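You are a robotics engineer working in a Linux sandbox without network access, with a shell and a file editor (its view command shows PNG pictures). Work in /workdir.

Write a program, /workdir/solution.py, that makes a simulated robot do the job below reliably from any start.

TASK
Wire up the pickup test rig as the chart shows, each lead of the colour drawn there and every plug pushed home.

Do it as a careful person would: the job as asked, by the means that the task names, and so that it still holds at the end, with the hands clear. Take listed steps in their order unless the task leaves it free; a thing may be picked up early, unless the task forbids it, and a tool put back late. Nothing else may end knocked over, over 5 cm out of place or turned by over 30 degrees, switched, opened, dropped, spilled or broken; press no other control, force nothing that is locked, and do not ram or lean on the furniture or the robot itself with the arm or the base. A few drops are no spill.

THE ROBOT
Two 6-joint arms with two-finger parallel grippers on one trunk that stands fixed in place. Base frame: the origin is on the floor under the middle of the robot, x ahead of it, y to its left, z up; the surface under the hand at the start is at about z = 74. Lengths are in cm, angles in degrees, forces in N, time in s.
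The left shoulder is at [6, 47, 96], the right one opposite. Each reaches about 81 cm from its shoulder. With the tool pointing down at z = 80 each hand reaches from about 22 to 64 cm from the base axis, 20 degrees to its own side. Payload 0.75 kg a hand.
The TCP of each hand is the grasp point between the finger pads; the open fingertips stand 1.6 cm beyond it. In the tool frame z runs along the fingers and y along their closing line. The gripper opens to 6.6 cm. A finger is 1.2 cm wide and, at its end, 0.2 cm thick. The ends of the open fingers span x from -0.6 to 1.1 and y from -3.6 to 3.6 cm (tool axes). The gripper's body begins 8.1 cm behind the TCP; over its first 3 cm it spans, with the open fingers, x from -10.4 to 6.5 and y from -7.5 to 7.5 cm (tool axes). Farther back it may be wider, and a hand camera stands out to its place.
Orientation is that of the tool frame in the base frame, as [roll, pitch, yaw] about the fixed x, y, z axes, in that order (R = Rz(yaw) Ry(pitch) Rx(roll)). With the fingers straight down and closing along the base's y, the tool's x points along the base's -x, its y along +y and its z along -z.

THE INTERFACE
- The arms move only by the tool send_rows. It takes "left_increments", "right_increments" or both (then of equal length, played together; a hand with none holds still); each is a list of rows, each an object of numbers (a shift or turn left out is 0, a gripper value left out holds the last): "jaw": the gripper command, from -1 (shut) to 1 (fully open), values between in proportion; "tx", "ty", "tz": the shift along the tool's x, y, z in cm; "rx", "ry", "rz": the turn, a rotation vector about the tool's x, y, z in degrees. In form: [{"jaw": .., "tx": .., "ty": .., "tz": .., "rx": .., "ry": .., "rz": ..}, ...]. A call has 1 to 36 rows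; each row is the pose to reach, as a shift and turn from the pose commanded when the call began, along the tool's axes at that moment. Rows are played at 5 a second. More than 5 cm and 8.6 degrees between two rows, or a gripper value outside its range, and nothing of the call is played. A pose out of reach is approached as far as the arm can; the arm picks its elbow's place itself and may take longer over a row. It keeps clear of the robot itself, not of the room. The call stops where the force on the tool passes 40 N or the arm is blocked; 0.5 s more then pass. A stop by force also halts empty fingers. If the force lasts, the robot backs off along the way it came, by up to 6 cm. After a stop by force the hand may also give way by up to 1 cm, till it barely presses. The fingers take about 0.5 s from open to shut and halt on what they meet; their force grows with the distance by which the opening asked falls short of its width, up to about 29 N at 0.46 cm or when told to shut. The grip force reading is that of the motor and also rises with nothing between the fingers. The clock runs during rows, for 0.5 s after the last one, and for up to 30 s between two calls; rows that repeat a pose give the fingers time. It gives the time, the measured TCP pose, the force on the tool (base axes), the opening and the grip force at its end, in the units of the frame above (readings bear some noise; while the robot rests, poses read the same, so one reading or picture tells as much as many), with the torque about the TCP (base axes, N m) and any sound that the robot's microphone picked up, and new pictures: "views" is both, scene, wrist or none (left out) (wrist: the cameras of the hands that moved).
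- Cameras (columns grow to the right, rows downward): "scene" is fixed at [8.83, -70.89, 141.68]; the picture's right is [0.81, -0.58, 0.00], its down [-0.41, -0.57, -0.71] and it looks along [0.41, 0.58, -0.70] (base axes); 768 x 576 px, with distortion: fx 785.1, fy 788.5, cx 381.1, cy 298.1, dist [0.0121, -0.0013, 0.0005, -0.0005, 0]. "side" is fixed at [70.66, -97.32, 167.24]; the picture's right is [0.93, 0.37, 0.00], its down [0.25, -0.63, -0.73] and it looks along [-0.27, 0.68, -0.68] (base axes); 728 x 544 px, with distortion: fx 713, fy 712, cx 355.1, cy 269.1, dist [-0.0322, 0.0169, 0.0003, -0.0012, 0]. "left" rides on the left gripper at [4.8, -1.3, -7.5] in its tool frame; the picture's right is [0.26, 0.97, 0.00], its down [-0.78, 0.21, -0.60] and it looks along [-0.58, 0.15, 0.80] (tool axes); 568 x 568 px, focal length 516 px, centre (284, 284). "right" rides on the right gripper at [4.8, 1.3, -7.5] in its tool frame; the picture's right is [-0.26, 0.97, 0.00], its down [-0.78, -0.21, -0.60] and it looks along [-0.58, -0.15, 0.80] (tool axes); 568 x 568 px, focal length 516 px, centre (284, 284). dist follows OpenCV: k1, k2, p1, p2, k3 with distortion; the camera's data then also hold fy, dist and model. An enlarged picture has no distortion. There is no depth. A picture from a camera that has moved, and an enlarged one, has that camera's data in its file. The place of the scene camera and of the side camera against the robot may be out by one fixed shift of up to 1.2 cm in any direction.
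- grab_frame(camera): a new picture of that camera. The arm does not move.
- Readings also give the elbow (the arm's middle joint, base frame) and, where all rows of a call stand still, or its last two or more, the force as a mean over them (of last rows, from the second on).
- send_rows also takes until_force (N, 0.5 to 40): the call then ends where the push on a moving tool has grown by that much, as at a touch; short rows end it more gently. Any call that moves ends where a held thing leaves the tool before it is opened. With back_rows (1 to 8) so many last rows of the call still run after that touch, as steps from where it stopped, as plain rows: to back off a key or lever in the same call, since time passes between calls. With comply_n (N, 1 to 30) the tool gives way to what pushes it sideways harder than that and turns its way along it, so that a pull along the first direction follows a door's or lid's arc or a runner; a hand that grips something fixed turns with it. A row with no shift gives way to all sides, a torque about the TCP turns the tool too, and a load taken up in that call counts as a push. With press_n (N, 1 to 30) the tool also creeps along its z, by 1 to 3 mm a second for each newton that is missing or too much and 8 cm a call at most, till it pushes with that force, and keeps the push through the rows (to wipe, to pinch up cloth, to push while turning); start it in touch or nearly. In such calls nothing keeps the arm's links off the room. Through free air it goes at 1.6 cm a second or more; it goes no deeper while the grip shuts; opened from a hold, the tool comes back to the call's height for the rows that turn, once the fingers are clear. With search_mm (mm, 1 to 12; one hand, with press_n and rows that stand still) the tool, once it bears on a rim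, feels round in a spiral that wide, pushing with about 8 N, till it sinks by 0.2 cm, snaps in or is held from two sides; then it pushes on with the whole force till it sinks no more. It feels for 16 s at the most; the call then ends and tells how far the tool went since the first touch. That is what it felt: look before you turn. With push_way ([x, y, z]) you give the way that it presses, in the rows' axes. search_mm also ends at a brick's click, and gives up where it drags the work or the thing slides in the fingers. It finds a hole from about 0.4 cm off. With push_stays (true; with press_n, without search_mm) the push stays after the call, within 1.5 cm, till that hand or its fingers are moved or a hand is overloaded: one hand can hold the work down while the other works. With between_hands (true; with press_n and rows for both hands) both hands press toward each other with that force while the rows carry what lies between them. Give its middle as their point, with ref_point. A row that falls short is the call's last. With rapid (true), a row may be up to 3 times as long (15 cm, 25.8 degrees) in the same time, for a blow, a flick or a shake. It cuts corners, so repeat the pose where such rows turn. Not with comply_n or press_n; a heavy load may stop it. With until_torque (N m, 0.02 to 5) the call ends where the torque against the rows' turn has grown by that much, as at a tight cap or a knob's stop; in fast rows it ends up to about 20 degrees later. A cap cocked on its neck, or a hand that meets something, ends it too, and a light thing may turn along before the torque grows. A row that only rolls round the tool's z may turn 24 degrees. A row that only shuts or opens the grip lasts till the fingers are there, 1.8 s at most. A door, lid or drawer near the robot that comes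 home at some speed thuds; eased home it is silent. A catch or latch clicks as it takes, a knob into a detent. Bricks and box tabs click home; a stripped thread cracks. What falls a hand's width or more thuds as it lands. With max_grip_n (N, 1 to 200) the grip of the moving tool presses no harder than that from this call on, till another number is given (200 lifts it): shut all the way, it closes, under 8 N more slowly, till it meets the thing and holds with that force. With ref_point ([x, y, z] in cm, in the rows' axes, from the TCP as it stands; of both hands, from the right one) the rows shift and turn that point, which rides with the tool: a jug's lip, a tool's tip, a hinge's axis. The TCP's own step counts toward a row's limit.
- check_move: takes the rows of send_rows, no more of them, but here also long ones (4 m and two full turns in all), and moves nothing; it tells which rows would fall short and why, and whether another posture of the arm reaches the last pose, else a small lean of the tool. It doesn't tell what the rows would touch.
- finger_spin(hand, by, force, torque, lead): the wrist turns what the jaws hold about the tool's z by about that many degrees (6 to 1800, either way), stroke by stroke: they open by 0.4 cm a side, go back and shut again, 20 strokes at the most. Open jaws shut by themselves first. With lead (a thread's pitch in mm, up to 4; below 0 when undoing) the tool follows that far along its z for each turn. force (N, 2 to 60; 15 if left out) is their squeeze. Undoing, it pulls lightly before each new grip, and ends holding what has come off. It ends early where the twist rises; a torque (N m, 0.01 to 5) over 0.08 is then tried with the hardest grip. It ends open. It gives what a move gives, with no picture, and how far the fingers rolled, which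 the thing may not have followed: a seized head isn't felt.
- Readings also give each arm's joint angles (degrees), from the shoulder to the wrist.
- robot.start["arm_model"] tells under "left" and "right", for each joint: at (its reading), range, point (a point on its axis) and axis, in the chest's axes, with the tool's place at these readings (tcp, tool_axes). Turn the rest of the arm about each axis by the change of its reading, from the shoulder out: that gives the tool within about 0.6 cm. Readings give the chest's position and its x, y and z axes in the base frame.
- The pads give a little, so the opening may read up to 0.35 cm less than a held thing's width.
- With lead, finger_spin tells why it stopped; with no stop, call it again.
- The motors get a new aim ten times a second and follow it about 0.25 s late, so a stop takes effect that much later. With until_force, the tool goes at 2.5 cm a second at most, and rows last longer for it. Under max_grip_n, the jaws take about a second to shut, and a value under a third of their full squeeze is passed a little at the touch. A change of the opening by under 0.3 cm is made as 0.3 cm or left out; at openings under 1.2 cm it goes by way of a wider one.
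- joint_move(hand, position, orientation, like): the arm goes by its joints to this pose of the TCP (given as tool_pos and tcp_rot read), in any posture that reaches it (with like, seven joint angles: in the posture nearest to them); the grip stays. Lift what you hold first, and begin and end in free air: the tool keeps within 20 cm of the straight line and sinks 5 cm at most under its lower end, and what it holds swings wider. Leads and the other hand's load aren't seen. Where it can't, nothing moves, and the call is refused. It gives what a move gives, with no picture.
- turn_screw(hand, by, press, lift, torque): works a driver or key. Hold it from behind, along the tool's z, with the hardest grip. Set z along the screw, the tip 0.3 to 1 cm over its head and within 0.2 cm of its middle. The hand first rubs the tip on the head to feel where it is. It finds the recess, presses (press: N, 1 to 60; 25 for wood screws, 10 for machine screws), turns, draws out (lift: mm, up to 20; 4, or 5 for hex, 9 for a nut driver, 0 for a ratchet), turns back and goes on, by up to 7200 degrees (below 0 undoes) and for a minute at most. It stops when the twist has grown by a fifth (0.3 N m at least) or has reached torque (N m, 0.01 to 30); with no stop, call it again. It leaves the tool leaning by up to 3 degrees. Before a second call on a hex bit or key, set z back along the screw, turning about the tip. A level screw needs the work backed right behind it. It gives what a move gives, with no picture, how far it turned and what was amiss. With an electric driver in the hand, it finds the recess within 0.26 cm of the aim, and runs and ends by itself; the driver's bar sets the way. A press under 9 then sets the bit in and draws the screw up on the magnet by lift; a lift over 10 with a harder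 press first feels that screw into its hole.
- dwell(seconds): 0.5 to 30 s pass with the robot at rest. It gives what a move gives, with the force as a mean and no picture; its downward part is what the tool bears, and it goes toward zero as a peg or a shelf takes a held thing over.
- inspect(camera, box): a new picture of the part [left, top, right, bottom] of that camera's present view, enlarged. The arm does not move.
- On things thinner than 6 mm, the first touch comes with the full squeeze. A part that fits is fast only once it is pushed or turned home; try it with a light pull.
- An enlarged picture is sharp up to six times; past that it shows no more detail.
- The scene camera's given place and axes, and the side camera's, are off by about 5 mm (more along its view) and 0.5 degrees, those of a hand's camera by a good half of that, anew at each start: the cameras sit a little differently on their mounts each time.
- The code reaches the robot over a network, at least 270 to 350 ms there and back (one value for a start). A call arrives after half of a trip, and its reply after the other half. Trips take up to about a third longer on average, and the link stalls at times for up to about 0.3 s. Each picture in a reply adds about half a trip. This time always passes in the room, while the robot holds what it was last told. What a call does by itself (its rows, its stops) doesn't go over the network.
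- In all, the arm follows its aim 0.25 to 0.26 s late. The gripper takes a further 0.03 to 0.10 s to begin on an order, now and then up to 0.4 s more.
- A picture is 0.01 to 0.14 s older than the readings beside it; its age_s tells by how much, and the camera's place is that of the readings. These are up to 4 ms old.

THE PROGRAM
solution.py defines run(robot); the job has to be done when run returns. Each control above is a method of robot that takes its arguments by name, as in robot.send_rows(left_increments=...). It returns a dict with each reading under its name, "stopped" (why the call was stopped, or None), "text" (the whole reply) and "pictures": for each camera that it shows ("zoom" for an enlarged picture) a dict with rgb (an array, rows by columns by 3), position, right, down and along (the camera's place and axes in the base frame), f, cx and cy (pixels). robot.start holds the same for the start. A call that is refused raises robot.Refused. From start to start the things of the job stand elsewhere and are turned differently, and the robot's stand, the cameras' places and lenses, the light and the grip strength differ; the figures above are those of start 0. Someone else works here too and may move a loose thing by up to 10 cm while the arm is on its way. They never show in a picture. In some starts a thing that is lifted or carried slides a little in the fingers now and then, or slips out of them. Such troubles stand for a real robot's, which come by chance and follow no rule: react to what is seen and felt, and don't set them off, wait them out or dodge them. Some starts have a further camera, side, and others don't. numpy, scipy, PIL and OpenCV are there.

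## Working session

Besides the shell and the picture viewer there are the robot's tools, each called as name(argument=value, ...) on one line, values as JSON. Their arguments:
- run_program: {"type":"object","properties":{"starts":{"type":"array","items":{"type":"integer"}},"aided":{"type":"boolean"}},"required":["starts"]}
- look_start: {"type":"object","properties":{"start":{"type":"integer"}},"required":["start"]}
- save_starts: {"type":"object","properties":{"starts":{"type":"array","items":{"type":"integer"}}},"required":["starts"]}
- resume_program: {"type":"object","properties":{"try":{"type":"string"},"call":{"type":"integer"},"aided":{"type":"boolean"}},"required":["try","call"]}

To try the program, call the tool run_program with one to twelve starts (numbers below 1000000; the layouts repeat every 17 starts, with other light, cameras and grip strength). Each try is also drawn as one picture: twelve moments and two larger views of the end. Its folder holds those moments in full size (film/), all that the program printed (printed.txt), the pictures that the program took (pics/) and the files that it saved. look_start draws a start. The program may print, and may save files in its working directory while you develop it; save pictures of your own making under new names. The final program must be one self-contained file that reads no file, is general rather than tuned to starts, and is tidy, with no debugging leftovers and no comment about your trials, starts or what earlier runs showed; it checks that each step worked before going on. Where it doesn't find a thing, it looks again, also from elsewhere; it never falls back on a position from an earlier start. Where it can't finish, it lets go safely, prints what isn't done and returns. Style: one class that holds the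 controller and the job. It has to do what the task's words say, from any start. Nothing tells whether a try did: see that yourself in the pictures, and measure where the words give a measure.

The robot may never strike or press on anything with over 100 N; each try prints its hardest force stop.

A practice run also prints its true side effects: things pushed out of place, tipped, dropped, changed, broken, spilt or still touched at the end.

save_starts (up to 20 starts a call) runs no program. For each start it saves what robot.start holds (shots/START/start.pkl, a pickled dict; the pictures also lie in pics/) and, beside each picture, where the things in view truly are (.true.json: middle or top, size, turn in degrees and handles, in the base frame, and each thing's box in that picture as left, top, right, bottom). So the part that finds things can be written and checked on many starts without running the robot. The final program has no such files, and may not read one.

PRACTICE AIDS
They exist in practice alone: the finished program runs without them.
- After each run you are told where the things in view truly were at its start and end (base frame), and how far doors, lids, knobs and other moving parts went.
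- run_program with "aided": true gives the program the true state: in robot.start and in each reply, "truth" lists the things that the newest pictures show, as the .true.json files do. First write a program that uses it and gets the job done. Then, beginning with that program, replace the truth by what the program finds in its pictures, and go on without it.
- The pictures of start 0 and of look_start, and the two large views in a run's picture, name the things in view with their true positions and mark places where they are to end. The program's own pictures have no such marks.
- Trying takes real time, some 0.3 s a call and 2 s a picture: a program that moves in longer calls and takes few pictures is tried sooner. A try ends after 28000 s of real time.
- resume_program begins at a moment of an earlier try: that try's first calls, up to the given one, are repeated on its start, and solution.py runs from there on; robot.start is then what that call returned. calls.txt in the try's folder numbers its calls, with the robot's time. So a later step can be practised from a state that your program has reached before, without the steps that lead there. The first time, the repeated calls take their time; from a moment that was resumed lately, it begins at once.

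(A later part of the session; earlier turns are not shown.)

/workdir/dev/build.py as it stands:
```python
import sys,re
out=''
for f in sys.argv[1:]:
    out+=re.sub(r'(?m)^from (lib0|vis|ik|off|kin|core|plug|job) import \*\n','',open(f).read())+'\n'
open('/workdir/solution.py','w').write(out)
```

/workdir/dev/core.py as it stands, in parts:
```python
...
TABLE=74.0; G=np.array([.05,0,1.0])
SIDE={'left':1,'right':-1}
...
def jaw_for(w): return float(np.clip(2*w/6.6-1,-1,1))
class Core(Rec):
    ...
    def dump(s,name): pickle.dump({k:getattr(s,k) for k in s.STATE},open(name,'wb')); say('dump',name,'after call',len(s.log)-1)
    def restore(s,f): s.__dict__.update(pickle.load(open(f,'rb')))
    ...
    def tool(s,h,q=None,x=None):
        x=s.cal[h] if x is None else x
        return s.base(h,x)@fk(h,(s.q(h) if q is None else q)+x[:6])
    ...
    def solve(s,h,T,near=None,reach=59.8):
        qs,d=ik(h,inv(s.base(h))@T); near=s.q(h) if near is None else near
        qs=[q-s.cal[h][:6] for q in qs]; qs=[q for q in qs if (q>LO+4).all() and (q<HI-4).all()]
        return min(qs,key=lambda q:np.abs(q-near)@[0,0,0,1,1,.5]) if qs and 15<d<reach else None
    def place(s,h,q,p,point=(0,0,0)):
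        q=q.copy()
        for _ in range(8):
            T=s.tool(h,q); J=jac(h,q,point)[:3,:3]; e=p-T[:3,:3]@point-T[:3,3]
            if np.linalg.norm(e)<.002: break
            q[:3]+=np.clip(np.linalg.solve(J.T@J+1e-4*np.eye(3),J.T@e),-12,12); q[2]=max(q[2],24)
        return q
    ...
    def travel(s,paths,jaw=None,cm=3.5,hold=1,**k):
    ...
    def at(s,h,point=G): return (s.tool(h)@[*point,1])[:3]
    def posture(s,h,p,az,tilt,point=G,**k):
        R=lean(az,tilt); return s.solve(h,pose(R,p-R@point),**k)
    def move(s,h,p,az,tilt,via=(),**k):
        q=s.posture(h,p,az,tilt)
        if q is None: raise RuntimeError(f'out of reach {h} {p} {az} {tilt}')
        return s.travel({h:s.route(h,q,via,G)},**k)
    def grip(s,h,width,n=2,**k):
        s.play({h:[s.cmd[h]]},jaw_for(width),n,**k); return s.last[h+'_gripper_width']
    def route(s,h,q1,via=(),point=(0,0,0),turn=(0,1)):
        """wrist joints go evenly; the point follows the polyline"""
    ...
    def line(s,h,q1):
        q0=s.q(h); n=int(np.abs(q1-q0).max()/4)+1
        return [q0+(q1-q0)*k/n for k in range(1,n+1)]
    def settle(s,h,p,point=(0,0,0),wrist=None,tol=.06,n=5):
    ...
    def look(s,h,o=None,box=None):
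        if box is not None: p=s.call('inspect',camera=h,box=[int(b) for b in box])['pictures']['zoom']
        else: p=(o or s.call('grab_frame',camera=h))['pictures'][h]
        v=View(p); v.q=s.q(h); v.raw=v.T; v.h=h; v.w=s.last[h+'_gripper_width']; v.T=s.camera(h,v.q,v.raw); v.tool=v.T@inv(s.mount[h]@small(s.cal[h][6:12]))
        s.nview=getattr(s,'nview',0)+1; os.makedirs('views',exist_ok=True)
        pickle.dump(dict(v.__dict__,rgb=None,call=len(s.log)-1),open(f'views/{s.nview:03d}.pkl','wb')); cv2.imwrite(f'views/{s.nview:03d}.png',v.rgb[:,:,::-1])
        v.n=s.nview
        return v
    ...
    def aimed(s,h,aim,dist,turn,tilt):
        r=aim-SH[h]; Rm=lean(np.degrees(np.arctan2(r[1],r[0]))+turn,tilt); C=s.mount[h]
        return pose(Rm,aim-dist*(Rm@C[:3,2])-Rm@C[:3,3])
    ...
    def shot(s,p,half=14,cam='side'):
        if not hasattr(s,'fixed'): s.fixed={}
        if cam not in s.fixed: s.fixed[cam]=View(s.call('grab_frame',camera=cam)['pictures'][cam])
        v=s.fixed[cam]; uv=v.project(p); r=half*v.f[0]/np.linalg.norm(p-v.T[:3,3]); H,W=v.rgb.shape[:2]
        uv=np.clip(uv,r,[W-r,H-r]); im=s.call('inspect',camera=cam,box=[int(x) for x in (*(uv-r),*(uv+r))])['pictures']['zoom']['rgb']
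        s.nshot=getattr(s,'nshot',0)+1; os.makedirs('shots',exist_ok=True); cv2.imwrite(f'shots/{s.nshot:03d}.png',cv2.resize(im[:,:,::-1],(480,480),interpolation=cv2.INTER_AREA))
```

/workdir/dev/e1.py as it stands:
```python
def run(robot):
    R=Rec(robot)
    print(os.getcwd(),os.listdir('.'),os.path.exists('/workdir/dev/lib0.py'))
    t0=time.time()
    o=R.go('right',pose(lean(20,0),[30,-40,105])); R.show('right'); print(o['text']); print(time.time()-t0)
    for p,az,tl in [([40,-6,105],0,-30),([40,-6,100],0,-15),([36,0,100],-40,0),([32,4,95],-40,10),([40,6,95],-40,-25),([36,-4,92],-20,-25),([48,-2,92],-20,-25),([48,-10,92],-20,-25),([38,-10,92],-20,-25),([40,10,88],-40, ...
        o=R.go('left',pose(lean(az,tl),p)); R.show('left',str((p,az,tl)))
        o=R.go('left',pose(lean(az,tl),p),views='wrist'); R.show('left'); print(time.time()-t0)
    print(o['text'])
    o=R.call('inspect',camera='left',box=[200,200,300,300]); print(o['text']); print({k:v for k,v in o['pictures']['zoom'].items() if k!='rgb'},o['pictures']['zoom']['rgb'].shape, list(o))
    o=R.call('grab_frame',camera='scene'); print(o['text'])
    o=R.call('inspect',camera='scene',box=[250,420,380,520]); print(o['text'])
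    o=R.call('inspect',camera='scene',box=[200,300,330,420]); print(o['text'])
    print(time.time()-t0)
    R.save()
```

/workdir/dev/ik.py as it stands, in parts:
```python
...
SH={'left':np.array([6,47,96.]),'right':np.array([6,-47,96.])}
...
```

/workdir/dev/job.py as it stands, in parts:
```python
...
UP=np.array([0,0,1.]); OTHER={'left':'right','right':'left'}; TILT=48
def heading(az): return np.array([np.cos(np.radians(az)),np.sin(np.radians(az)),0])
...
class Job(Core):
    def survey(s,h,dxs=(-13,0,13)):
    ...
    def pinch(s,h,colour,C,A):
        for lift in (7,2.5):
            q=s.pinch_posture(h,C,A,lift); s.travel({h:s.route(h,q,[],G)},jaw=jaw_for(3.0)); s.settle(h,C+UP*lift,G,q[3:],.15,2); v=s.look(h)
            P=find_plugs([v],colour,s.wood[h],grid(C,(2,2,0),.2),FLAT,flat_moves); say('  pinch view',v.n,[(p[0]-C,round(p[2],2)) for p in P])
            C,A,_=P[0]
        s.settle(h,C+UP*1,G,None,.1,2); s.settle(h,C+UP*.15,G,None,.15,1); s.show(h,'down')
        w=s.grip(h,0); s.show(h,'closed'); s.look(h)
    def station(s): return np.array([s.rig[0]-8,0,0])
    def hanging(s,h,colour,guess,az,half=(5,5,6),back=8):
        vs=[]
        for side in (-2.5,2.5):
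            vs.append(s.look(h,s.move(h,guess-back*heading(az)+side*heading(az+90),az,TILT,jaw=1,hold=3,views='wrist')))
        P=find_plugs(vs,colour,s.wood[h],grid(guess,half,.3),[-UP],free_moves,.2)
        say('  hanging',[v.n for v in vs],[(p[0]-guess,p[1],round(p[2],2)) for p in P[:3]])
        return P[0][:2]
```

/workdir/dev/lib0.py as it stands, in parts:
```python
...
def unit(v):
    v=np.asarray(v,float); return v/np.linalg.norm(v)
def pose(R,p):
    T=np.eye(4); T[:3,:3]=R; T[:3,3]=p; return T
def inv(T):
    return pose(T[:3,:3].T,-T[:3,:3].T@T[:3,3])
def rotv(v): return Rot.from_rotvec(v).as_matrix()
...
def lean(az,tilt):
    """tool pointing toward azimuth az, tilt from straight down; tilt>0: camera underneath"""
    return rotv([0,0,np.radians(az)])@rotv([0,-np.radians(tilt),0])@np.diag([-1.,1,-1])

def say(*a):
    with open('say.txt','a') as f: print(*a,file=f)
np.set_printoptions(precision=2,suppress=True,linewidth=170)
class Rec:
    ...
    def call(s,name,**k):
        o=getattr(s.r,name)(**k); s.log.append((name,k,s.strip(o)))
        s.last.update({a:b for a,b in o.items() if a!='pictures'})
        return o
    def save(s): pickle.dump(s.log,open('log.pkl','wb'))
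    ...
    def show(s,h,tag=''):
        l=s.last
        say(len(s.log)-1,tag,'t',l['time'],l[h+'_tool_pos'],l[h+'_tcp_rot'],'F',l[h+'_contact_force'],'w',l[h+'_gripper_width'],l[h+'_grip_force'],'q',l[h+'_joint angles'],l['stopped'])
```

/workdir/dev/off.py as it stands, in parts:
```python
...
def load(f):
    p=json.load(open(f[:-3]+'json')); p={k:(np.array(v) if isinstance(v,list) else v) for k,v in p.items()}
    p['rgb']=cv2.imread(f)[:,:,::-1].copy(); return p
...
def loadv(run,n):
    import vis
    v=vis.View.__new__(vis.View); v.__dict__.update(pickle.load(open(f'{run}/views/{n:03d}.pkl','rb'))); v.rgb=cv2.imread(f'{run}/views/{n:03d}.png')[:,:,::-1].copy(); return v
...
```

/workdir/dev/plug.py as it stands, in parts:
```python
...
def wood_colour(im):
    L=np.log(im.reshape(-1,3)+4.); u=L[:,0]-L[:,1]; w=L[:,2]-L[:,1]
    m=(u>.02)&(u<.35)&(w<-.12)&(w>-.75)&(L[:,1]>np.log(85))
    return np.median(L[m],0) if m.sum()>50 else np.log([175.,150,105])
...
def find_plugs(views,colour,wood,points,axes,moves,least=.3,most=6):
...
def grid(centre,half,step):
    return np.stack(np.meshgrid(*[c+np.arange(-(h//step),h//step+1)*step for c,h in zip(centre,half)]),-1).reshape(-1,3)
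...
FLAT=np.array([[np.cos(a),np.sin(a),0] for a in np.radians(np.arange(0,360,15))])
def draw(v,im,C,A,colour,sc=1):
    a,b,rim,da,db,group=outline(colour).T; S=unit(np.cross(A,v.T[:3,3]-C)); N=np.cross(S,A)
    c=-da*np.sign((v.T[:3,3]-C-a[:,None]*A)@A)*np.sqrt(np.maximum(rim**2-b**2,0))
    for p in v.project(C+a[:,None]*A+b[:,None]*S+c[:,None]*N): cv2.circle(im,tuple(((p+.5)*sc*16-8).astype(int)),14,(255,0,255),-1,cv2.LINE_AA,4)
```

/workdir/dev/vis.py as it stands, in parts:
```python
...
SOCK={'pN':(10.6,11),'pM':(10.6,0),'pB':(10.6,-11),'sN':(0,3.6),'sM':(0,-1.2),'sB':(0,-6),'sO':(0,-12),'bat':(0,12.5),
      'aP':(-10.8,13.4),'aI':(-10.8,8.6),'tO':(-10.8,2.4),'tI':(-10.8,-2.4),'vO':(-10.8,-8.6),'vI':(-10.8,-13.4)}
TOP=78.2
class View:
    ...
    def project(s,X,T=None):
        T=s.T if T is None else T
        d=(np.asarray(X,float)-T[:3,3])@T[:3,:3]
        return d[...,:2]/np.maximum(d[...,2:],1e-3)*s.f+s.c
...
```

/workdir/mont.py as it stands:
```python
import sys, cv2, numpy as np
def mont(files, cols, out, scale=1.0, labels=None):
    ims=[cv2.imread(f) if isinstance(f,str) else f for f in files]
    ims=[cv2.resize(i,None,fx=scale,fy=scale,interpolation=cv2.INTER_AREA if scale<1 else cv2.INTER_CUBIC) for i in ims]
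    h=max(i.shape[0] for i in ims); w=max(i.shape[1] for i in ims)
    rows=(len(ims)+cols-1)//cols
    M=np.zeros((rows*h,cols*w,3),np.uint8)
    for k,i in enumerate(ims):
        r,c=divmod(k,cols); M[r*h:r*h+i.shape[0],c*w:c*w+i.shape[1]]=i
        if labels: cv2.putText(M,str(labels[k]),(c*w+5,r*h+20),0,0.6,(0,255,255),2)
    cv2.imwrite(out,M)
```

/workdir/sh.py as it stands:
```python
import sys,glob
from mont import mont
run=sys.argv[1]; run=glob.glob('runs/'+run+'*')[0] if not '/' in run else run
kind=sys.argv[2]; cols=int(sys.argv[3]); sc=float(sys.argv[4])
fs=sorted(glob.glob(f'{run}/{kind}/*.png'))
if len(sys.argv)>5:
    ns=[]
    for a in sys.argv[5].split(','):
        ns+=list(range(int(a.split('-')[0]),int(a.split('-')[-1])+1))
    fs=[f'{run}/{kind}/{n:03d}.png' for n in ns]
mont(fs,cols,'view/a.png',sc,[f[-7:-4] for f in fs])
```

```bash
cd /workdir/dev; cat > e10.py <<'E'
def run(robot):
    s=Job(robot); s.restore('/workdir/runs/010_start0/state.pkl'); N='left'; F='right'; colour='black'; sg=SIDE[N]
    vs=s.survey(N,(-13,)); P=find_plugs(vs,colour,s.wood[N],grid([s.rig[0]-10,s.rig[1]+31*sg,74.6],(12,12,0),.3),FLAT,flat_moves); say([(p[0],p[2]) for p in P])
    C,A,_=P[0]; s.pinch(N,colour,C,A)
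    H=s.station(); aN=-70*sg; aF=70*sg
    s.travel({N:s.route(N,s.place(N,s.q(N),C+UP*25,G),[],G)},cm=2.5)
    s.move(N,H+UP*138,aN,95,via=[C+UP*45]); s.show(N,'up'); s.shot(H+UP*115,28)
    B,A=s.hanging(F,colour,H+UP*107,aF); s.shot(H+UP*115,28); s.dump('s1.pkl')
    for k in range(4):
        v=s.look(F); P=find_plugs([v],colour,s.wood[F],grid(B,(1.5,1.5,1.5),.3),[-UP],free_moves,.2); say(v.n,s.last['time'],[(p[0]-B,p[1],p[2]) for p in P[:1]]); s.call('dwell',seconds=.6)
    p=B-A*4+UP*3.8; GC=np.array([0,0,.2])
    s.move(F,p-heading(aF)*4,aF,70,jaw=1); s.look(F)
    q=s.posture(F,p,aF,70,GC); s.travel({F:s.route(F,q)},cm=2); s.settle(F,p,GC,q[3:],.15,2); s.look(F)
    s.grip(F,0); s.show(F,'cord'); s.look(F); s.shot(H+UP*115,28); s.dump('s2.pkl')
    s.move(N,p-heading(aN)*8-UP*13,aN,75,via=[p-heading(aN)*12+UP*12,p-heading(aN)*17]); s.show(N,'low'); s.shot(H+UP*110,22)
    s.grip(N,6.6); s.shot(H+UP*110,22)
    B,A=s.hanging(N,colour,p-UP*21,aN); s.shot(H+UP*110,22); s.dump('s3.pkl')
    for k in range(4):
        v=s.look(N); P=find_plugs([v],colour,s.wood[N],grid(B,(1.5,1.5,1.5),.3),[-UP],free_moves,.2); say(v.n,s.last['time'],[(p[0]-B,p[1],p[2]) for p in P[:1]]); s.call('dwell',seconds=.6)
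    s.save()
E
python3 build.py lib0.py ik.py vis.py plug.py core.py job.py e10.py
```

```text
(no output)
```

resume_program(try="runs/010_start0", call=25)

```text
start 0: the program crashed; ended at 165 s after 38 calls; force stops 0; side effects: tr amp lead is still touched; picture: runs/011_start0/film.png
truly, at the start (base frame, cm): blue lead middle [56.1, 25.7, 74.3]; blue plug middle [57.3, 16.3, 74.6], turned 131.0 degrees; blue plug middle [53.3, 16.6, 74.6], turned 42.0 degrees; yellow lead middle [49.8, 27.4, 74.3]; yellow plug middle [48.3, 18.0, 74.6], turned 95.0 degrees; yellow plug middle [44.5, 19.4, 74.6], turned 102.0 degrees; red lead middle [38.0, 26.2, 74.3]; red plug middle [38.4, 16.9, 74.6], turned 130.0 degrees; red plug middle [34.5, 17.6, 74.6], turned 126.0 degrees; black lead middle [24.3, 25.5, 74.3]; black plug middle [26.7, 16.2, 74.6], turned 141.0 degrees; black plug middle [22.7, 16.1, 74.6], turned 122.0 degrees; green lead middle [58.6, -40.0, 74.3]; green plug middle [54.9, -31.2, 74.6], turned 82.0 degrees; green plug middle [51.7, -33.5, 74.6], turned 170.0 degrees; black lead middle [44.2, -41.9, 74.3]
truly, at the end (base frame, cm): blue lead middle [56.1, 25.7, 74.3]; blue plug middle [57.3, 16.3, 74.6], turned 131.0 degrees; blue plug middle [53.3, 16.6, 74.6], turned 42.0 degrees; yellow lead middle [49.8, 27.4, 74.3]; yellow plug middle [48.3, 18.0, 74.6], turned 95.0 degrees; yellow plug middle [44.5, 19.4, 74.6], turned 102.0 degrees; red lead middle [38.0, 26.2, 74.3]; red plug middle [38.4, 16.9, 74.6], turned 130.0 degrees; red plug middle [34.5, 17.6, 74.6], turned 126.0 degrees; black lead middle [32.4, -1.5, 108.3]; black plug middle [34.7, -1.3, 105.6], turned -138.0 degrees; black plug middle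 [32.4, 0.1, 97.9], turned -157.0 degrees; green lead middle [58.6, -40.0, 74.3]; green plug middle [54.9, -31.2, 74.6], turned 82.0 degrees; green plug middle [51.7, -33.5, 74.6], turned 170.0 degrees; black lead middle [44.2, -41.9, 74.3]
Traceback (most recent call last):
  File "solution.py", line 469, in run
    B,A=s.hanging(N,colour,p-UP*21,aN); s.shot(H+UP*110,22); s.dump('s3.pkl')
        ~~~~~~~~~^^^^^^^^^^^^^^^^^^^^^
  File "solution.py", line 451, in hanging
    return P[0][:2]
           ~^^^
IndexError: list index out of range
```

```bash
cd /workdir; cut -c1-330 runs/011_start0/say.txt; tail -3 runs/011_start0/printed.txt; python3 sh.py 011 shots 3 1
```

```text
[(array([22.17, 16.62, 74.6 ]), np.float64(0.6769747989322012)), (array([26.19, 16.76, 74.6 ]), np.float64(0.654741529772357)), (array([18.69, 14.66, 74.6 ]), np.float64(0.4466492587652036)), (array([18.36, 15.77, 74.6 ]), np.float64(0.36571386445563525)), (array([22.08, 17.67, 74.6 ]), np.float64(0.3655069415813969)), (array([1
  settle [0.1]
  pinch view 2 [(array([-0.03, -0.05,  0.  ]), np.float64(0.66)), (array([-0.21,  1.3 ,  0.  ]), np.float64(0.47))]
  settle [0.05]
  pinch view 3 [(array([-0.03,  0.03,  0.  ]), np.float64(0.64)), (array([-0.21,  0.91,  0.  ]), np.float64(0.52))]
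  settle [1.54, 0.05]
  settle [0.83, 0.03]
7 down t 105.0 [22.64, 16.69, 76.07] [-176.6, -2.2, 97.4] F [-2.7, 4.2, 3.7] w 3.0 0.1 q [59.9, 25.7, 0.0, 118.9, 3.6, 38.8, -25.5] None
8 closed t 106.7 [22.69, 16.6, 76.07] [-176.7, -2.0, 97.3] F [-1.7, 3.5, 3.2] w 1.09 29.8 q [59.9, 25.7, 0.0, 118.9, 3.6, 38.6, -25.6] None
11 up t 115.4 [33.52, 0.91, 137.86] [-36.3, 83.9, -106.9] F [-4.2, 4.1, -4.1] w 1.09 28.7 q [52.7, 0.4, 0.0, 69.7, 51.5, 22.9, -44.0] None
  hanging [5, 6] [(array([ 1.86, -1.47, -1.27]), array([ 0.12,  0.01, -0.99]), np.float64(0.77)), (array([ 1.06, -2.41, -1.02]), array([-0.22, -0.39, -0.89]), np.float64(0.55)), (array([ 2.35, -0.83, -1.95]), array([ 0.2 ,  0.37, -0.91]), np.float64(0.44))]
dump s1.pkl after call 16
7 124.0 [(array([ 0.25,  0.4 , -0.07]), array([ 0.18,  0.1 , -0.98]), np.float64(0.7096530515202815))]
8 131.3 [(array([ 0.27,  0.43, -0.06]), array([ 0.18,  0.12, -0.97]), np.float64(0.7095499731658773))]
9 134.9 [(array([ 0.21,  0.38, -0.01]), array([ 0.17,  0.11, -0.98]), np.float64(0.7011523331430533))]
10 138.5 [(array([ 0.25,  0.43, -0.01]), array([ 0.15,  0.08, -0.99]), np.float64(0.6933389439060589))]
  settle [0.15, 0.06]
30 cord t 151.0 [34.51, -1.83, 113.71] [-173.4, 70.4, -103.7] F [-1.3, -2.8, -0.2] w 0.01 28.7 q [51.6, -0.4, 0.0, 101.3, 61.0, 19.1, -68.1] None
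dump s2.pkl after call 32
33 low t 156.4 [32.49, 7.39, 101.91] [-168.1, 77.0, 124.4] F [-1.9, 2.8, 3.4] w 1.08 29.1 q [48.5, 0.4, 0.0, 130.6, 143.7, 32.8, -150.0] None
  hanging [14, 15] []
    return P[0][:2]
           ~^^^
IndexError: list index out of range
```

View /workdir/view/a.png

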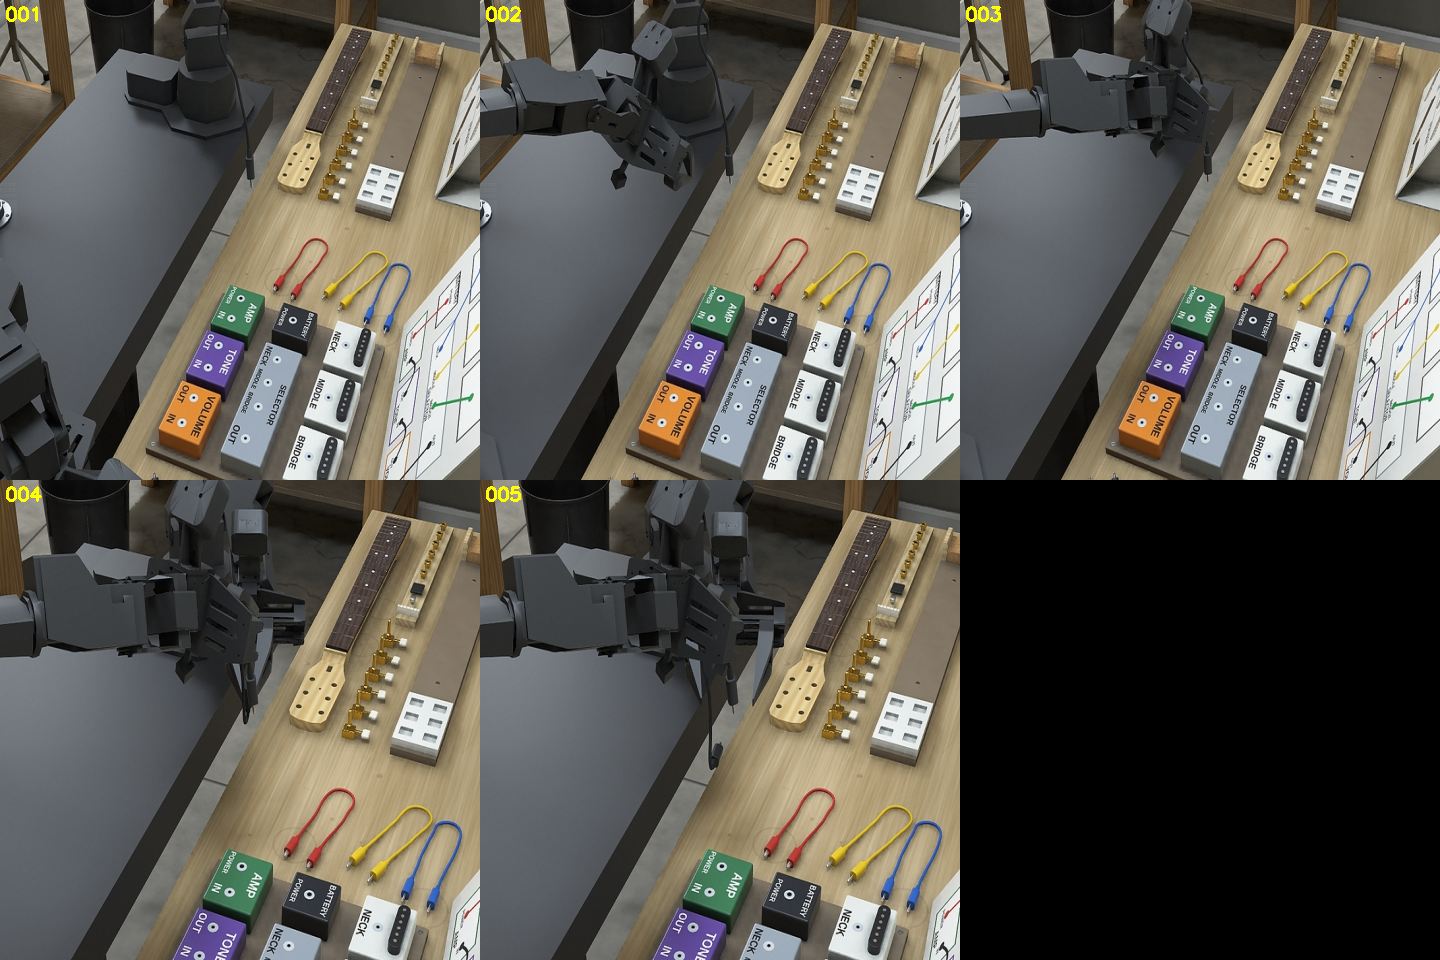

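```bash
cd /workdir; python3 sh.py 011 views 4 0.65 3,4,5,6,11,12,13,14,15
```

```text
(no output)
```

View /workdir/view/a.png

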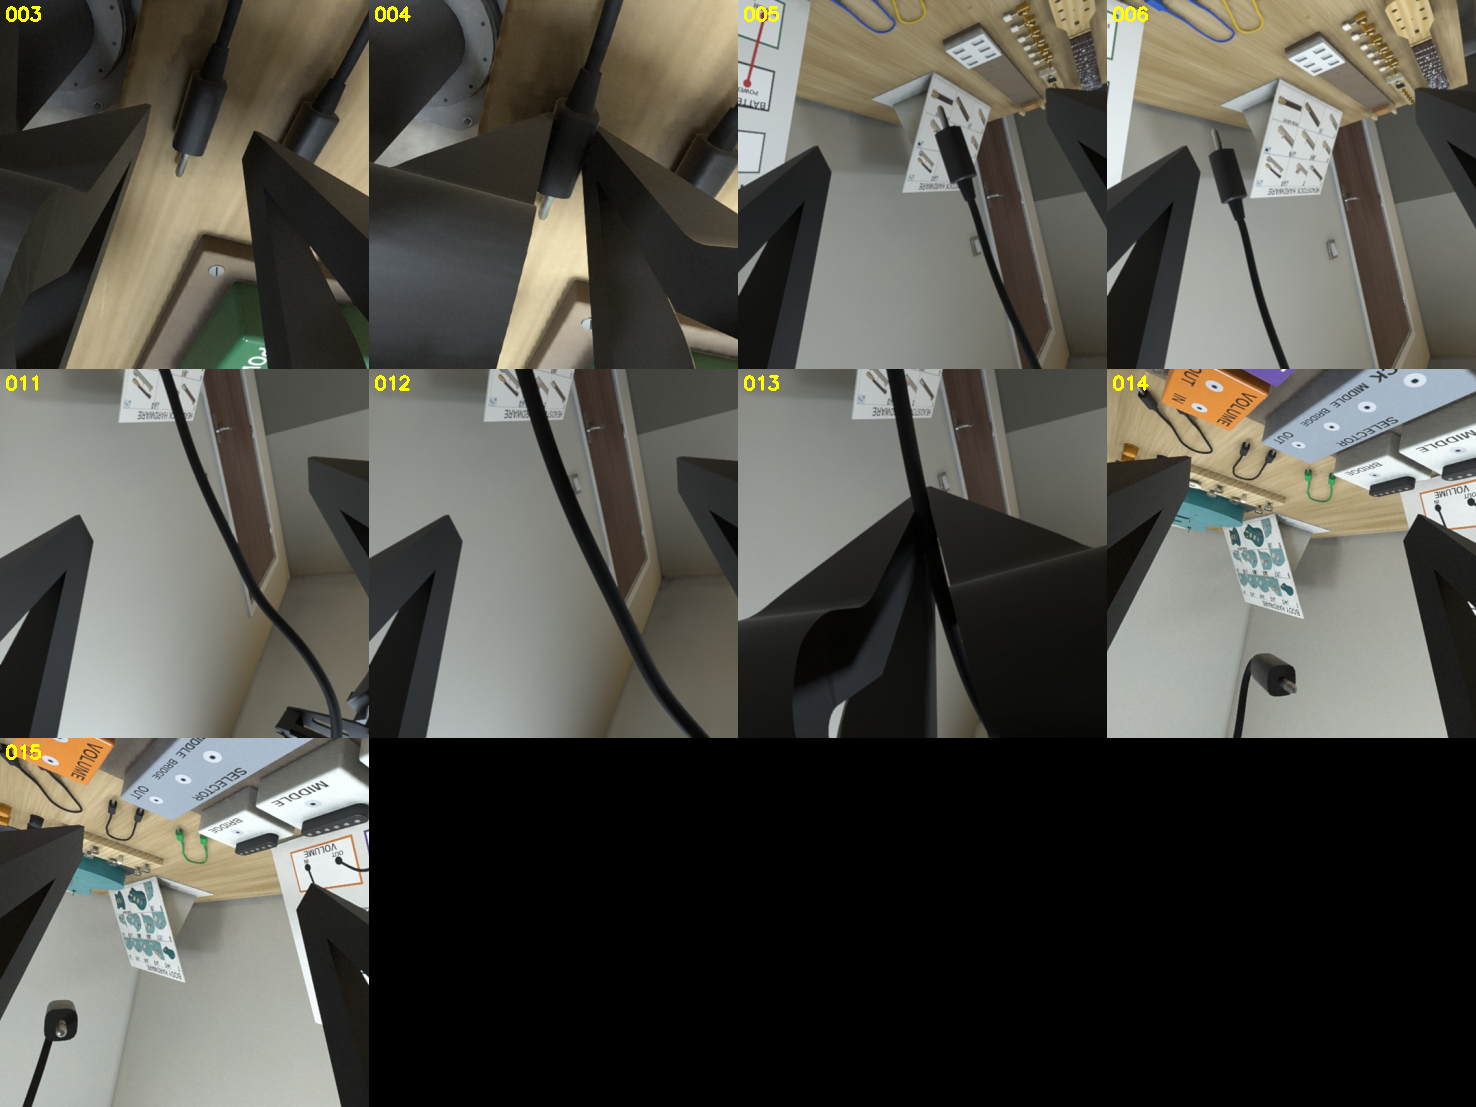

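```bash
cd /workdir/dev; cat > job.py <<'E'
from core import *
UP=np.array([0,0,1.]); OTHER={'left':'right','right':'left'}; TILT=50
AXIS=np.array([np.sin(np.radians(TILT)),0,np.cos(np.radians(TILT))]); G_TABLE=np.array([.05,0,1.2]); G_CORD=np.array([0,0,.2])
NEUTRAL=np.array([0,0,0,0,60,0])
def heading(az): return np.array([np.cos(np.radians(az)),np.sin(np.radians(az)),0])
def azimuth(d): return np.degrees(np.arctan2(d[1],d[0]))
def grasp_frame(A,y,axis=AXIS):
    """tool orientation that has the plug's axis A along `axis` and closes along y"""
    y=unit(y-A*(y@A)); return np.c_[A,y,np.cross(A,y)]@np.c_[axis,[0,1,0],np.cross(axis,[0,1,0])].T
class Fail(Exception): pass
class Job(Core):
    def socket(s,name): return np.array([*(s.rig+SOCK[name]),TOP])
    def survey(s,h,dxs=(-13,0,13)):
        vs=[]
        for dx in dxs:
            aim=np.array([s.rig[0]+dx,s.rig[1]+SIDE[h]*27,TABLE])
            for tilt in (-25,-15,-5,5,15):
                q=s.solve(h,s.aimed(h,aim,34,0,tilt),near=NEUTRAL,reach=58.5)
                if q is not None: break
            vs.append(s.look(h,s.travel({h:s.line(h,q)},jaw=1,hold=2,views='wrist')))
        if h not in s.wood: s.wood[h]=wood_colour(np.array([v.rgb for v in vs]))
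        return vs
    def joints(s,h,R,p,point=G,**k): return s.solve(h,pose(R,p-R@point),**k)
    def goto(s,h,R,p,point=G,via=(),**k):
        q=s.joints(h,R,p,point)
        if q is None: raise Fail(f'out of reach {h} {p}')
        return s.travel({h:s.route(h,q,via,point)},**k)
    def pick_frame(s,h,C,A):
        for roll in (0,8,-8,15,-15):
            R=grasp_frame(A,rotv(A*np.radians(roll))@np.cross(A,UP))
            if all(s.joints(h,R,C+UP*z,G_TABLE,reach=59.3) is not None for z in (0,6)): return R,abs(roll)
        return None,99
    def pick(s,h,colour,C,A):
        for k,lift in enumerate((6,2.5)):
            R,_=s.pick_frame(h,C,A); q=s.joints(h,R,C+UP*lift,G_TABLE,near=None if k else NEUTRAL)
            s.travel({h:s.route(h,q,[] if k else [C+UP*16],G_TABLE,(0,1 if k else .7))},jaw=jaw_for(3.0)); s.settle(h,C+UP*lift,G_TABLE,q[3:],.2,1); v=s.look(h)
            P=find_plugs([v],colour,s.wood[h],grid(C,(2,2,0),.2),FLAT,flat_moves); say('  pick view',v.n,[(p[0]-C,round(p[2],2)) for p in P[:2]])
            C,A,_=P[0]
        aim=C-A*.15
        s.settle(h,aim+UP*1,G_TABLE,None,.1,2); s.settle(h,aim+UP*.1,G_TABLE,None,.15,1); s.show(h,'down')
        T=inv(s.tool(h)); s.held=((T@[*C,1])[:3]*[1,0,1],unit(T[:3,:3]@A*[1,0,1])); w=s.grip(h,0); s.show(h,'closed'); say('  held',s.held)
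        s.travel({h:s.route(h,s.place(h,s.q(h),C+UP*8,G),[],G)},cm=2.5)
    def hanging(s,h,colour,guess,az,half=(5,5,6),back=8):
        vs=[]
        for side in (-2.5,2.5):
            vs.append(s.look(h,s.move(h,guess-back*heading(az)+side*heading(az+90),az,TILT,jaw=1,hold=3,views='wrist')))
        P=find_plugs(vs,colour,s.wood[h],grid(guess,half,.3),[-UP],free_moves,.3)
        say('  hanging',[v.n for v in vs],[(p[0]-guess,p[1],round(p[2],2)) for p in P[:2]])
        if not P: raise Fail('no hanging plug')
        return P[0][:2]
    def hand_cord(s,N,colour):
        F=OTHER[N]; sg=SIDE[N]; H=np.array([s.rig[0]-7,3*sg,0]); p=s.at(N); p[2]=0
        s.move(N,H+UP*120,-70*sg,TILT,via=[p+UP*100,[min(p[0],s.rig[0]+6),p[1],116]]); s.show(N,'up'); s.look(N)
        B,A=s.hanging(F,colour,H+UP*96,70*sg); p=B-A*4+UP*3.4
        s.goto(F,lean(70*sg,70),p-heading(70*sg)*4,G_CORD,jaw=1)
        s.goto(F,lean(70*sg,70),p,G_CORD,cm=2); s.settle(F,p,G_CORD,None,.2,1)
        s.grip(F,0); s.show(F,'cord'); s.look(F); s.dangle=B-s.at(F,G_CORD); s.shot(H+UP*108,20)
    def approach(s,h,name,filled):
        S=s.socket(name); best=(-99,None)
        for az in azimuth(S-SH[h])+np.arange(-60,61,5):
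            qs=[s.posture(h,S+UP*z,az,TILT,near=NEUTRAL,reach=59.6) for z in (1.3,8)]
            if any(q is None for q in qs): continue
            room=2
            for other in filled:
                d=s.socket(other)-S; back,across=-d@heading(az),abs(d@heading(az+90))
                if -2<back<16: room=min(room,across-min(2.2+.25*back,4.4))
            score=10*room+min(min(abs(q[4]) for q in qs),30)/3-abs(az+55*SIDE[h])/20
            if score>best[0]: best=(score,az,room,qs[0])
        say('  approach',name,best); return best[1]
    def upright(s,az): return grasp_frame(-UP,heading(az+90),s.held[1])
    def insert(s,h,name,colour,az):
        S=s.socket(name); C,A=s.held; tip=C+A*(2.3 if colour=='red' else 2.7); R=s.upright(az)
        q=s.joints(h,R,S+UP*1.2,tip); s.travel({h:s.route(h,q,[],tip)},cm=2); s.settle(h,S+UP*1.2,tip,q[3:],.15,2); v=s.look(h); s.shot(S+UP*6,14)
        pickle.dump((v.n,colour,s.held,S,s.wood[h]),open(f'hover_{v.n}.pkl','wb'))
        s.settle(h,S+UP*.35,tip,None,.1,2); s.look(h)
        o=s.call('send_rows',**{h+'_increments':[{}]*3},press_n=16,search_mm=6,push_way=list(-s.tool(h)[2,:3])); s.cmd[h]=s.q(h)
        say('  SEARCH',[l for l in o['text'].split('\n') if l.startswith(('the ','heard','stopped'))],s.at(h,tip)-S); s.show(h); s.look(h)
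        if 'snap' not in o['text']: raise Fail('no snap')
        s.grip(h,2.2); s.travel({h:s.route(h,s.place(h,s.q(h),s.at(h)-heading(az)*3.5+UP*4,G),[],G)},cm=2); s.look(h)
    def wire(s,N,colour,first,second,filled):
        F=OTHER[N]; sg=SIDE[N]
        vs=s.survey(N); P=find_plugs(vs,colour,s.wood[N],grid([s.rig[0],s.rig[1]+31*sg,74.6],(24,12,0),.3),FLAT,flat_moves,.45); say(colour,[(p[0],round(p[2],2)) for p in P])
        C,A,_=min(P,key=lambda p:s.pick_frame(N,*p[:2])[1]-20*p[2]); s.pick(N,colour,C,A)
        s.hand_cord(N,colour); s.memo=dict(held=s.held,dangle=s.dangle); s.dump(f'cord_{first}.pkl')
        az=s.approach(N,first,filled); S=s.socket(first); aF=70*sg; RF=lean(aF,70); away=heading(-105*sg)
        s.goto(F,RF,s.at(F,G_CORD)-heading(aF)*9+UP*9,G_CORD,via=[s.at(F,G_CORD)-heading(aF)*9])
        s.travel({N:s.route(N,s.joints(N,s.upright(az),S+UP*7),[S+UP*22],G),F:s.route(F,s.joints(F,RF,S+away*9+UP*18,G_CORD),[S+away*9+UP*26],G_CORD)})
        s.insert(N,first,colour,az); filled.append(first)
        s.move(N,S+UP*13-heading(az)*10,az,TILT)
        p=S+np.array([-7,0,19.5]); s.goto(F,RF,p,G_CORD); aN=-70*sg
        B,A=s.hanging(N,colour,p+s.dangle,aN,(3.5,3.5,3)); s.shot(S+UP*10,16); s.dump(f'take_{second}.pkl')
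        R=grasp_frame(A,heading(aN+90)); aim=B-A*.2
        s.goto(N,R,aim-heading(aN)*3,jaw=jaw_for(3.4)); v=s.look(N)
        P=find_plugs([v],colour,s.wood[N],grid(B,(1,1,1),.2),[A],free_moves,.3); say('  again',v.n,[(p[0]-B,p[1]-A,round(p[2],2)) for p in P[:1]])
        s.goto(N,R,aim,cm=1.5); s.settle(N,aim,G,None,.1,2); s.look(N)
        T=inv(s.tool(N)); s.held=((T@[*B,1])[:3]*[1,0,1],unit(T[:3,:3]@A*[1,0,1])); s.grip(N,0); s.show(N,'took'); say('  held',s.held); s.look(N); s.shot(S+UP*10,16)
        s.grip(F,3); s.goto(F,RF,s.at(F,G_CORD)-heading(aF)*14+UP*4,G_CORD,via=[s.at(F,G_CORD)-heading(aF)*6])
        az=s.approach(N,second,filled); S=s.socket(second)
        s.goto(N,s.upright(az),S+UP*7,via=[S+UP*12]); s.insert(N,second,colour,az); filled.append(second)
        s.move(N,S+UP*25-heading(az)*10,az,TILT,via=[S+UP*12-heading(az)*10]); s.shot(S+UP*5,16); s.dump(f'done_{second}.pkl')
E
cat > e11.py <<'E'
def run(robot):
    s=Job(robot); s.restore('/workdir/runs/010_start0/state.pkl'); filled=[]
    try:
        s.wire('left','yellow','pM','sM',filled)
        s.wire('left','blue','sN','pN',filled)
    except Fail as e: say('FAIL',e)
    s.save()
E
python3 build.py lib0.py ik.py vis.py plug.py core.py job.py e11.py
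```

```text
(no output)
```

resume_program(try="runs/010_start0", call=25)

```text
start 0: the program ran to its end; ended at 177 s after 33 calls; force stops 0; side effects: tr middle lead b is still touched; tr middle lead is still touched; picture: runs/012_start0/film.png
truly, at the start (base frame, cm): blue lead middle [56.1, 25.7, 74.3]; blue plug middle [57.3, 16.3, 74.6], turned 131.0 degrees; blue plug middle [53.3, 16.6, 74.6], turned 42.0 degrees; yellow lead middle [49.8, 27.4, 74.3]; yellow plug middle [48.3, 18.0, 74.6], turned 95.0 degrees; yellow plug middle [44.5, 19.4, 74.6], turned 102.0 degrees; red lead middle [38.0, 26.2, 74.3]; red plug middle [38.4, 16.9, 74.6], turned 130.0 degrees; red plug middle [34.5, 17.6, 74.6], turned 126.0 degrees; black lead middle [24.3, 25.5, 74.3]; black plug middle [26.7, 16.2, 74.6], turned 141.0 degrees; black plug middle [22.7, 16.1, 74.6], turned 122.0 degrees; green lead middle [58.6, -40.0, 74.3]; green plug middle [54.9, -31.2, 74.6], turned 82.0 degrees; green plug middle [51.7, -33.5, 74.6], turned 170.0 degrees; black lead middle [44.2, -41.9, 74.3]
truly, at the end (base frame, cm): blue lead middle [56.1, 25.7, 74.3]; blue plug middle [57.3, 16.3, 74.6], turned 131.0 degrees; blue plug middle [53.3, 16.6, 74.6], turned 42.0 degrees; yellow lead middle [52.9, -12.0, 92.4]; yellow plug middle [48.9, -16.5, 88.6], turned 128.0 degrees; yellow plug middle [52.1, -7.4, 80.7], turned 107.0 degrees; red lead middle [38.0, 26.2, 74.3]; red plug middle [38.4, 16.9, 74.6], turned 130.0 degrees; red plug middle [34.5, 17.6, 74.6], turned 126.0 degrees; black lead middle [24.3, 25.5, 74.3]; black plug middle [26.7, 16.2, 74.6], turned 141.0 degrees; black plug middle [22.7, 16.1, 74.6], turned 122.0 degrees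; green lead middle [58.6, -40.0, 74.3]; green plug middle [54.9, -31.2, 74.6], turned 82.0 degrees; green plug middle [51.7, -33.5, 74.6], turned 170.0 degrees; black lead middle [44.2, -41.9, 74.3]
```

```bash
cd /workdir; sed -i 's/np.float64(\([^)]*\))/\1/g; s/array(\(\[[^]]*\]\))/\1/g' runs/012_start0/say.txt; cut -c1-260 runs/012_start0/say.txt; python3 sh.py 012 shots 4 0.8
```

```text
yellow [([44.08, 19.92, 74.6 ], 0.66), ([47.78, 18.44, 74.6 ], 0.64)]
  settle [0.2, 0.16]
  pick view 4 [([-0.05, -0.09,  0.  ], 0.61), ([0.9 , 1.88, 0.  ], 0.35)]
  settle [0.18]
  pick view 5 [([ 0.02, -0.02,  0.  ], 0.62), ([0.53, 0.98, 0.  ], 0.34)]
  settle [1.67, 0.25, 0.06]
  settle [0.89, 0.23]
11 down t 115.7 [45.44, 20.66, 76.41] [176.1, -42.9, -105.3] F [-4.6, 1.9, 2.5] w 3.0 0.2 q [17.1, 45.7, 0.0, 90.5, 51.6, 60.3, 56.7] None
12 closed t 117.4 [45.51, 20.65, 76.38] [176.1, -42.9, -105.3] F [-5.3, 1.8, 2.7] w 1.09 29.0 q [17.1, 45.8, 0.0, 90.4, 51.6, 60.3, 56.8] None
  held ([ 0.19, -0.  ,  1.36], [0.76, 0.  , 0.65])
14 up t 125.5 [33.88, 3.88, 120.87] [-174.2, 50.1, 114.8] F [-3.6, 5.4, -5.6] w 1.09 28.8 q [50.7, 3.7, 0.0, 70.7, 19.7, 59.0, -20.2] None
  hanging [7, 8] [([ 4.48, -3.63,  1.66], [-0.06, -0.05, -1.  ], 0.69), ([ 3.9 , -4.35,  2.34], [ 0.04,  0.02, -1.  ], 0.33)]
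  settle [0.14]
20 cord t 142.6 [38.94, -0.87, 104.87] [-174.4, 69.6, -104.5] F [-3.2, -3.9, -0.2] w 0.12 28.7 q [47.3, 11.1, 0.0, 103.5, 97.1, 21.0, -107.8] None
dump cord_pM.pkl after call 23
  approach pM (29.01301743587715, -74.73965128245705, 2, [ 41.23,  60.06,  54.54,  55.88,  32.15, -70.02])
  settle [0.13]
  settle [0.93, 0.17, 0.2]
  SEARCH ['the left tool went since the first touch: [0.25, -0.45, -0.37]'] [ 0.49 -0.95 -0.57]
32  t 176.1 [52.61, -5.84, 81.99] [-173.7, 52.5, 113.9] F [-6.5, 4.1, 10.3] w 1.09 29.0 q [41.7, 59.9, 0.0, 53.4, 55.6, 31.0, -67.6] None
FAIL no snap
```

View /workdir/view/a.png

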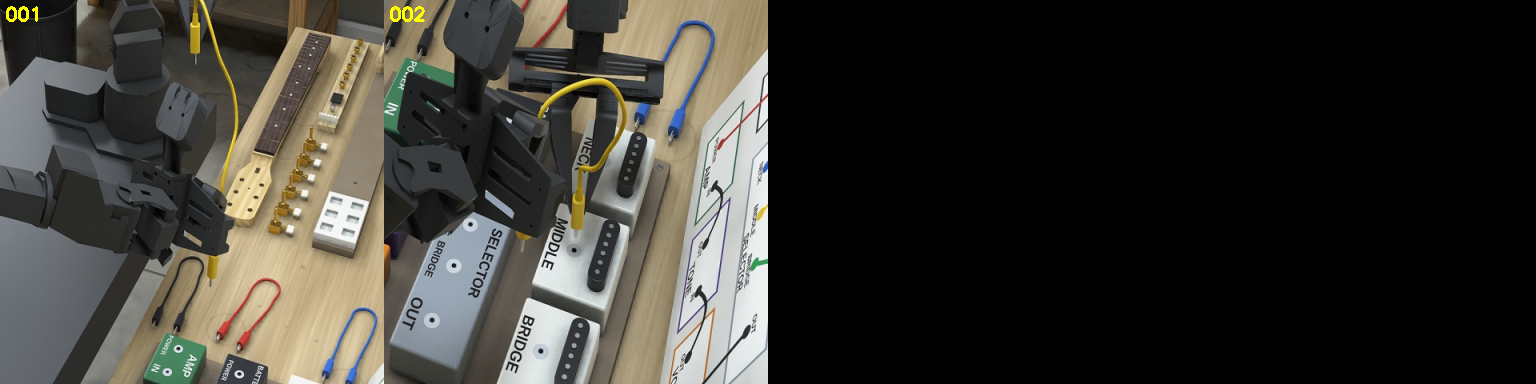

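```bash
cd /workdir; python3 - <<'E'
s=open('dev/lib0.py').read()
s=s.replace("""    with open('say.txt','a') as f: print(*a,file=f)""","""    import re
    t=re.sub(r'np\\.float\\d+\\(([^)]*)\\)',r'\\1',' '.join(map(str,a))); t=re.sub(r'array\\((\\[[^]]*\\])\\)',r'\\1',t); t=re.sub(r'(\\.\\d\\d)\\d+',r'\\1',t); t=re.sub(r'(?<=\\S) +',' ',t).replace('[ ','[').replace(' ,',',')
    with open('say.txt','a') as f: print(t,file=f)""")
open('dev/lib0.py','w').write(s)
E
cd dev; python3 - <<'E'
from off import *
from plug import *
run='/workdir/runs/012_start0'; n,col,held,S,wood=pickle.load(open(glob.glob(run+'/hover*')[0],'rb')); out=[]
for k in (6,n,n+1,n+2):
    v=loadv(run,k); im=v.rgb.copy(); draw(v,im,(v.tool@[*held[0],1])[:3],v.tool[:3,:3]@held[1],col); cv2.drawMarker(im,tuple(v.project(S).round().astype(int)),(0,255,0),0,9); out.append(im[:400,130:480,::-1])
mont(out,4,'/workdir/view/a.png',1.1)
E
```

```text
(no output)
```

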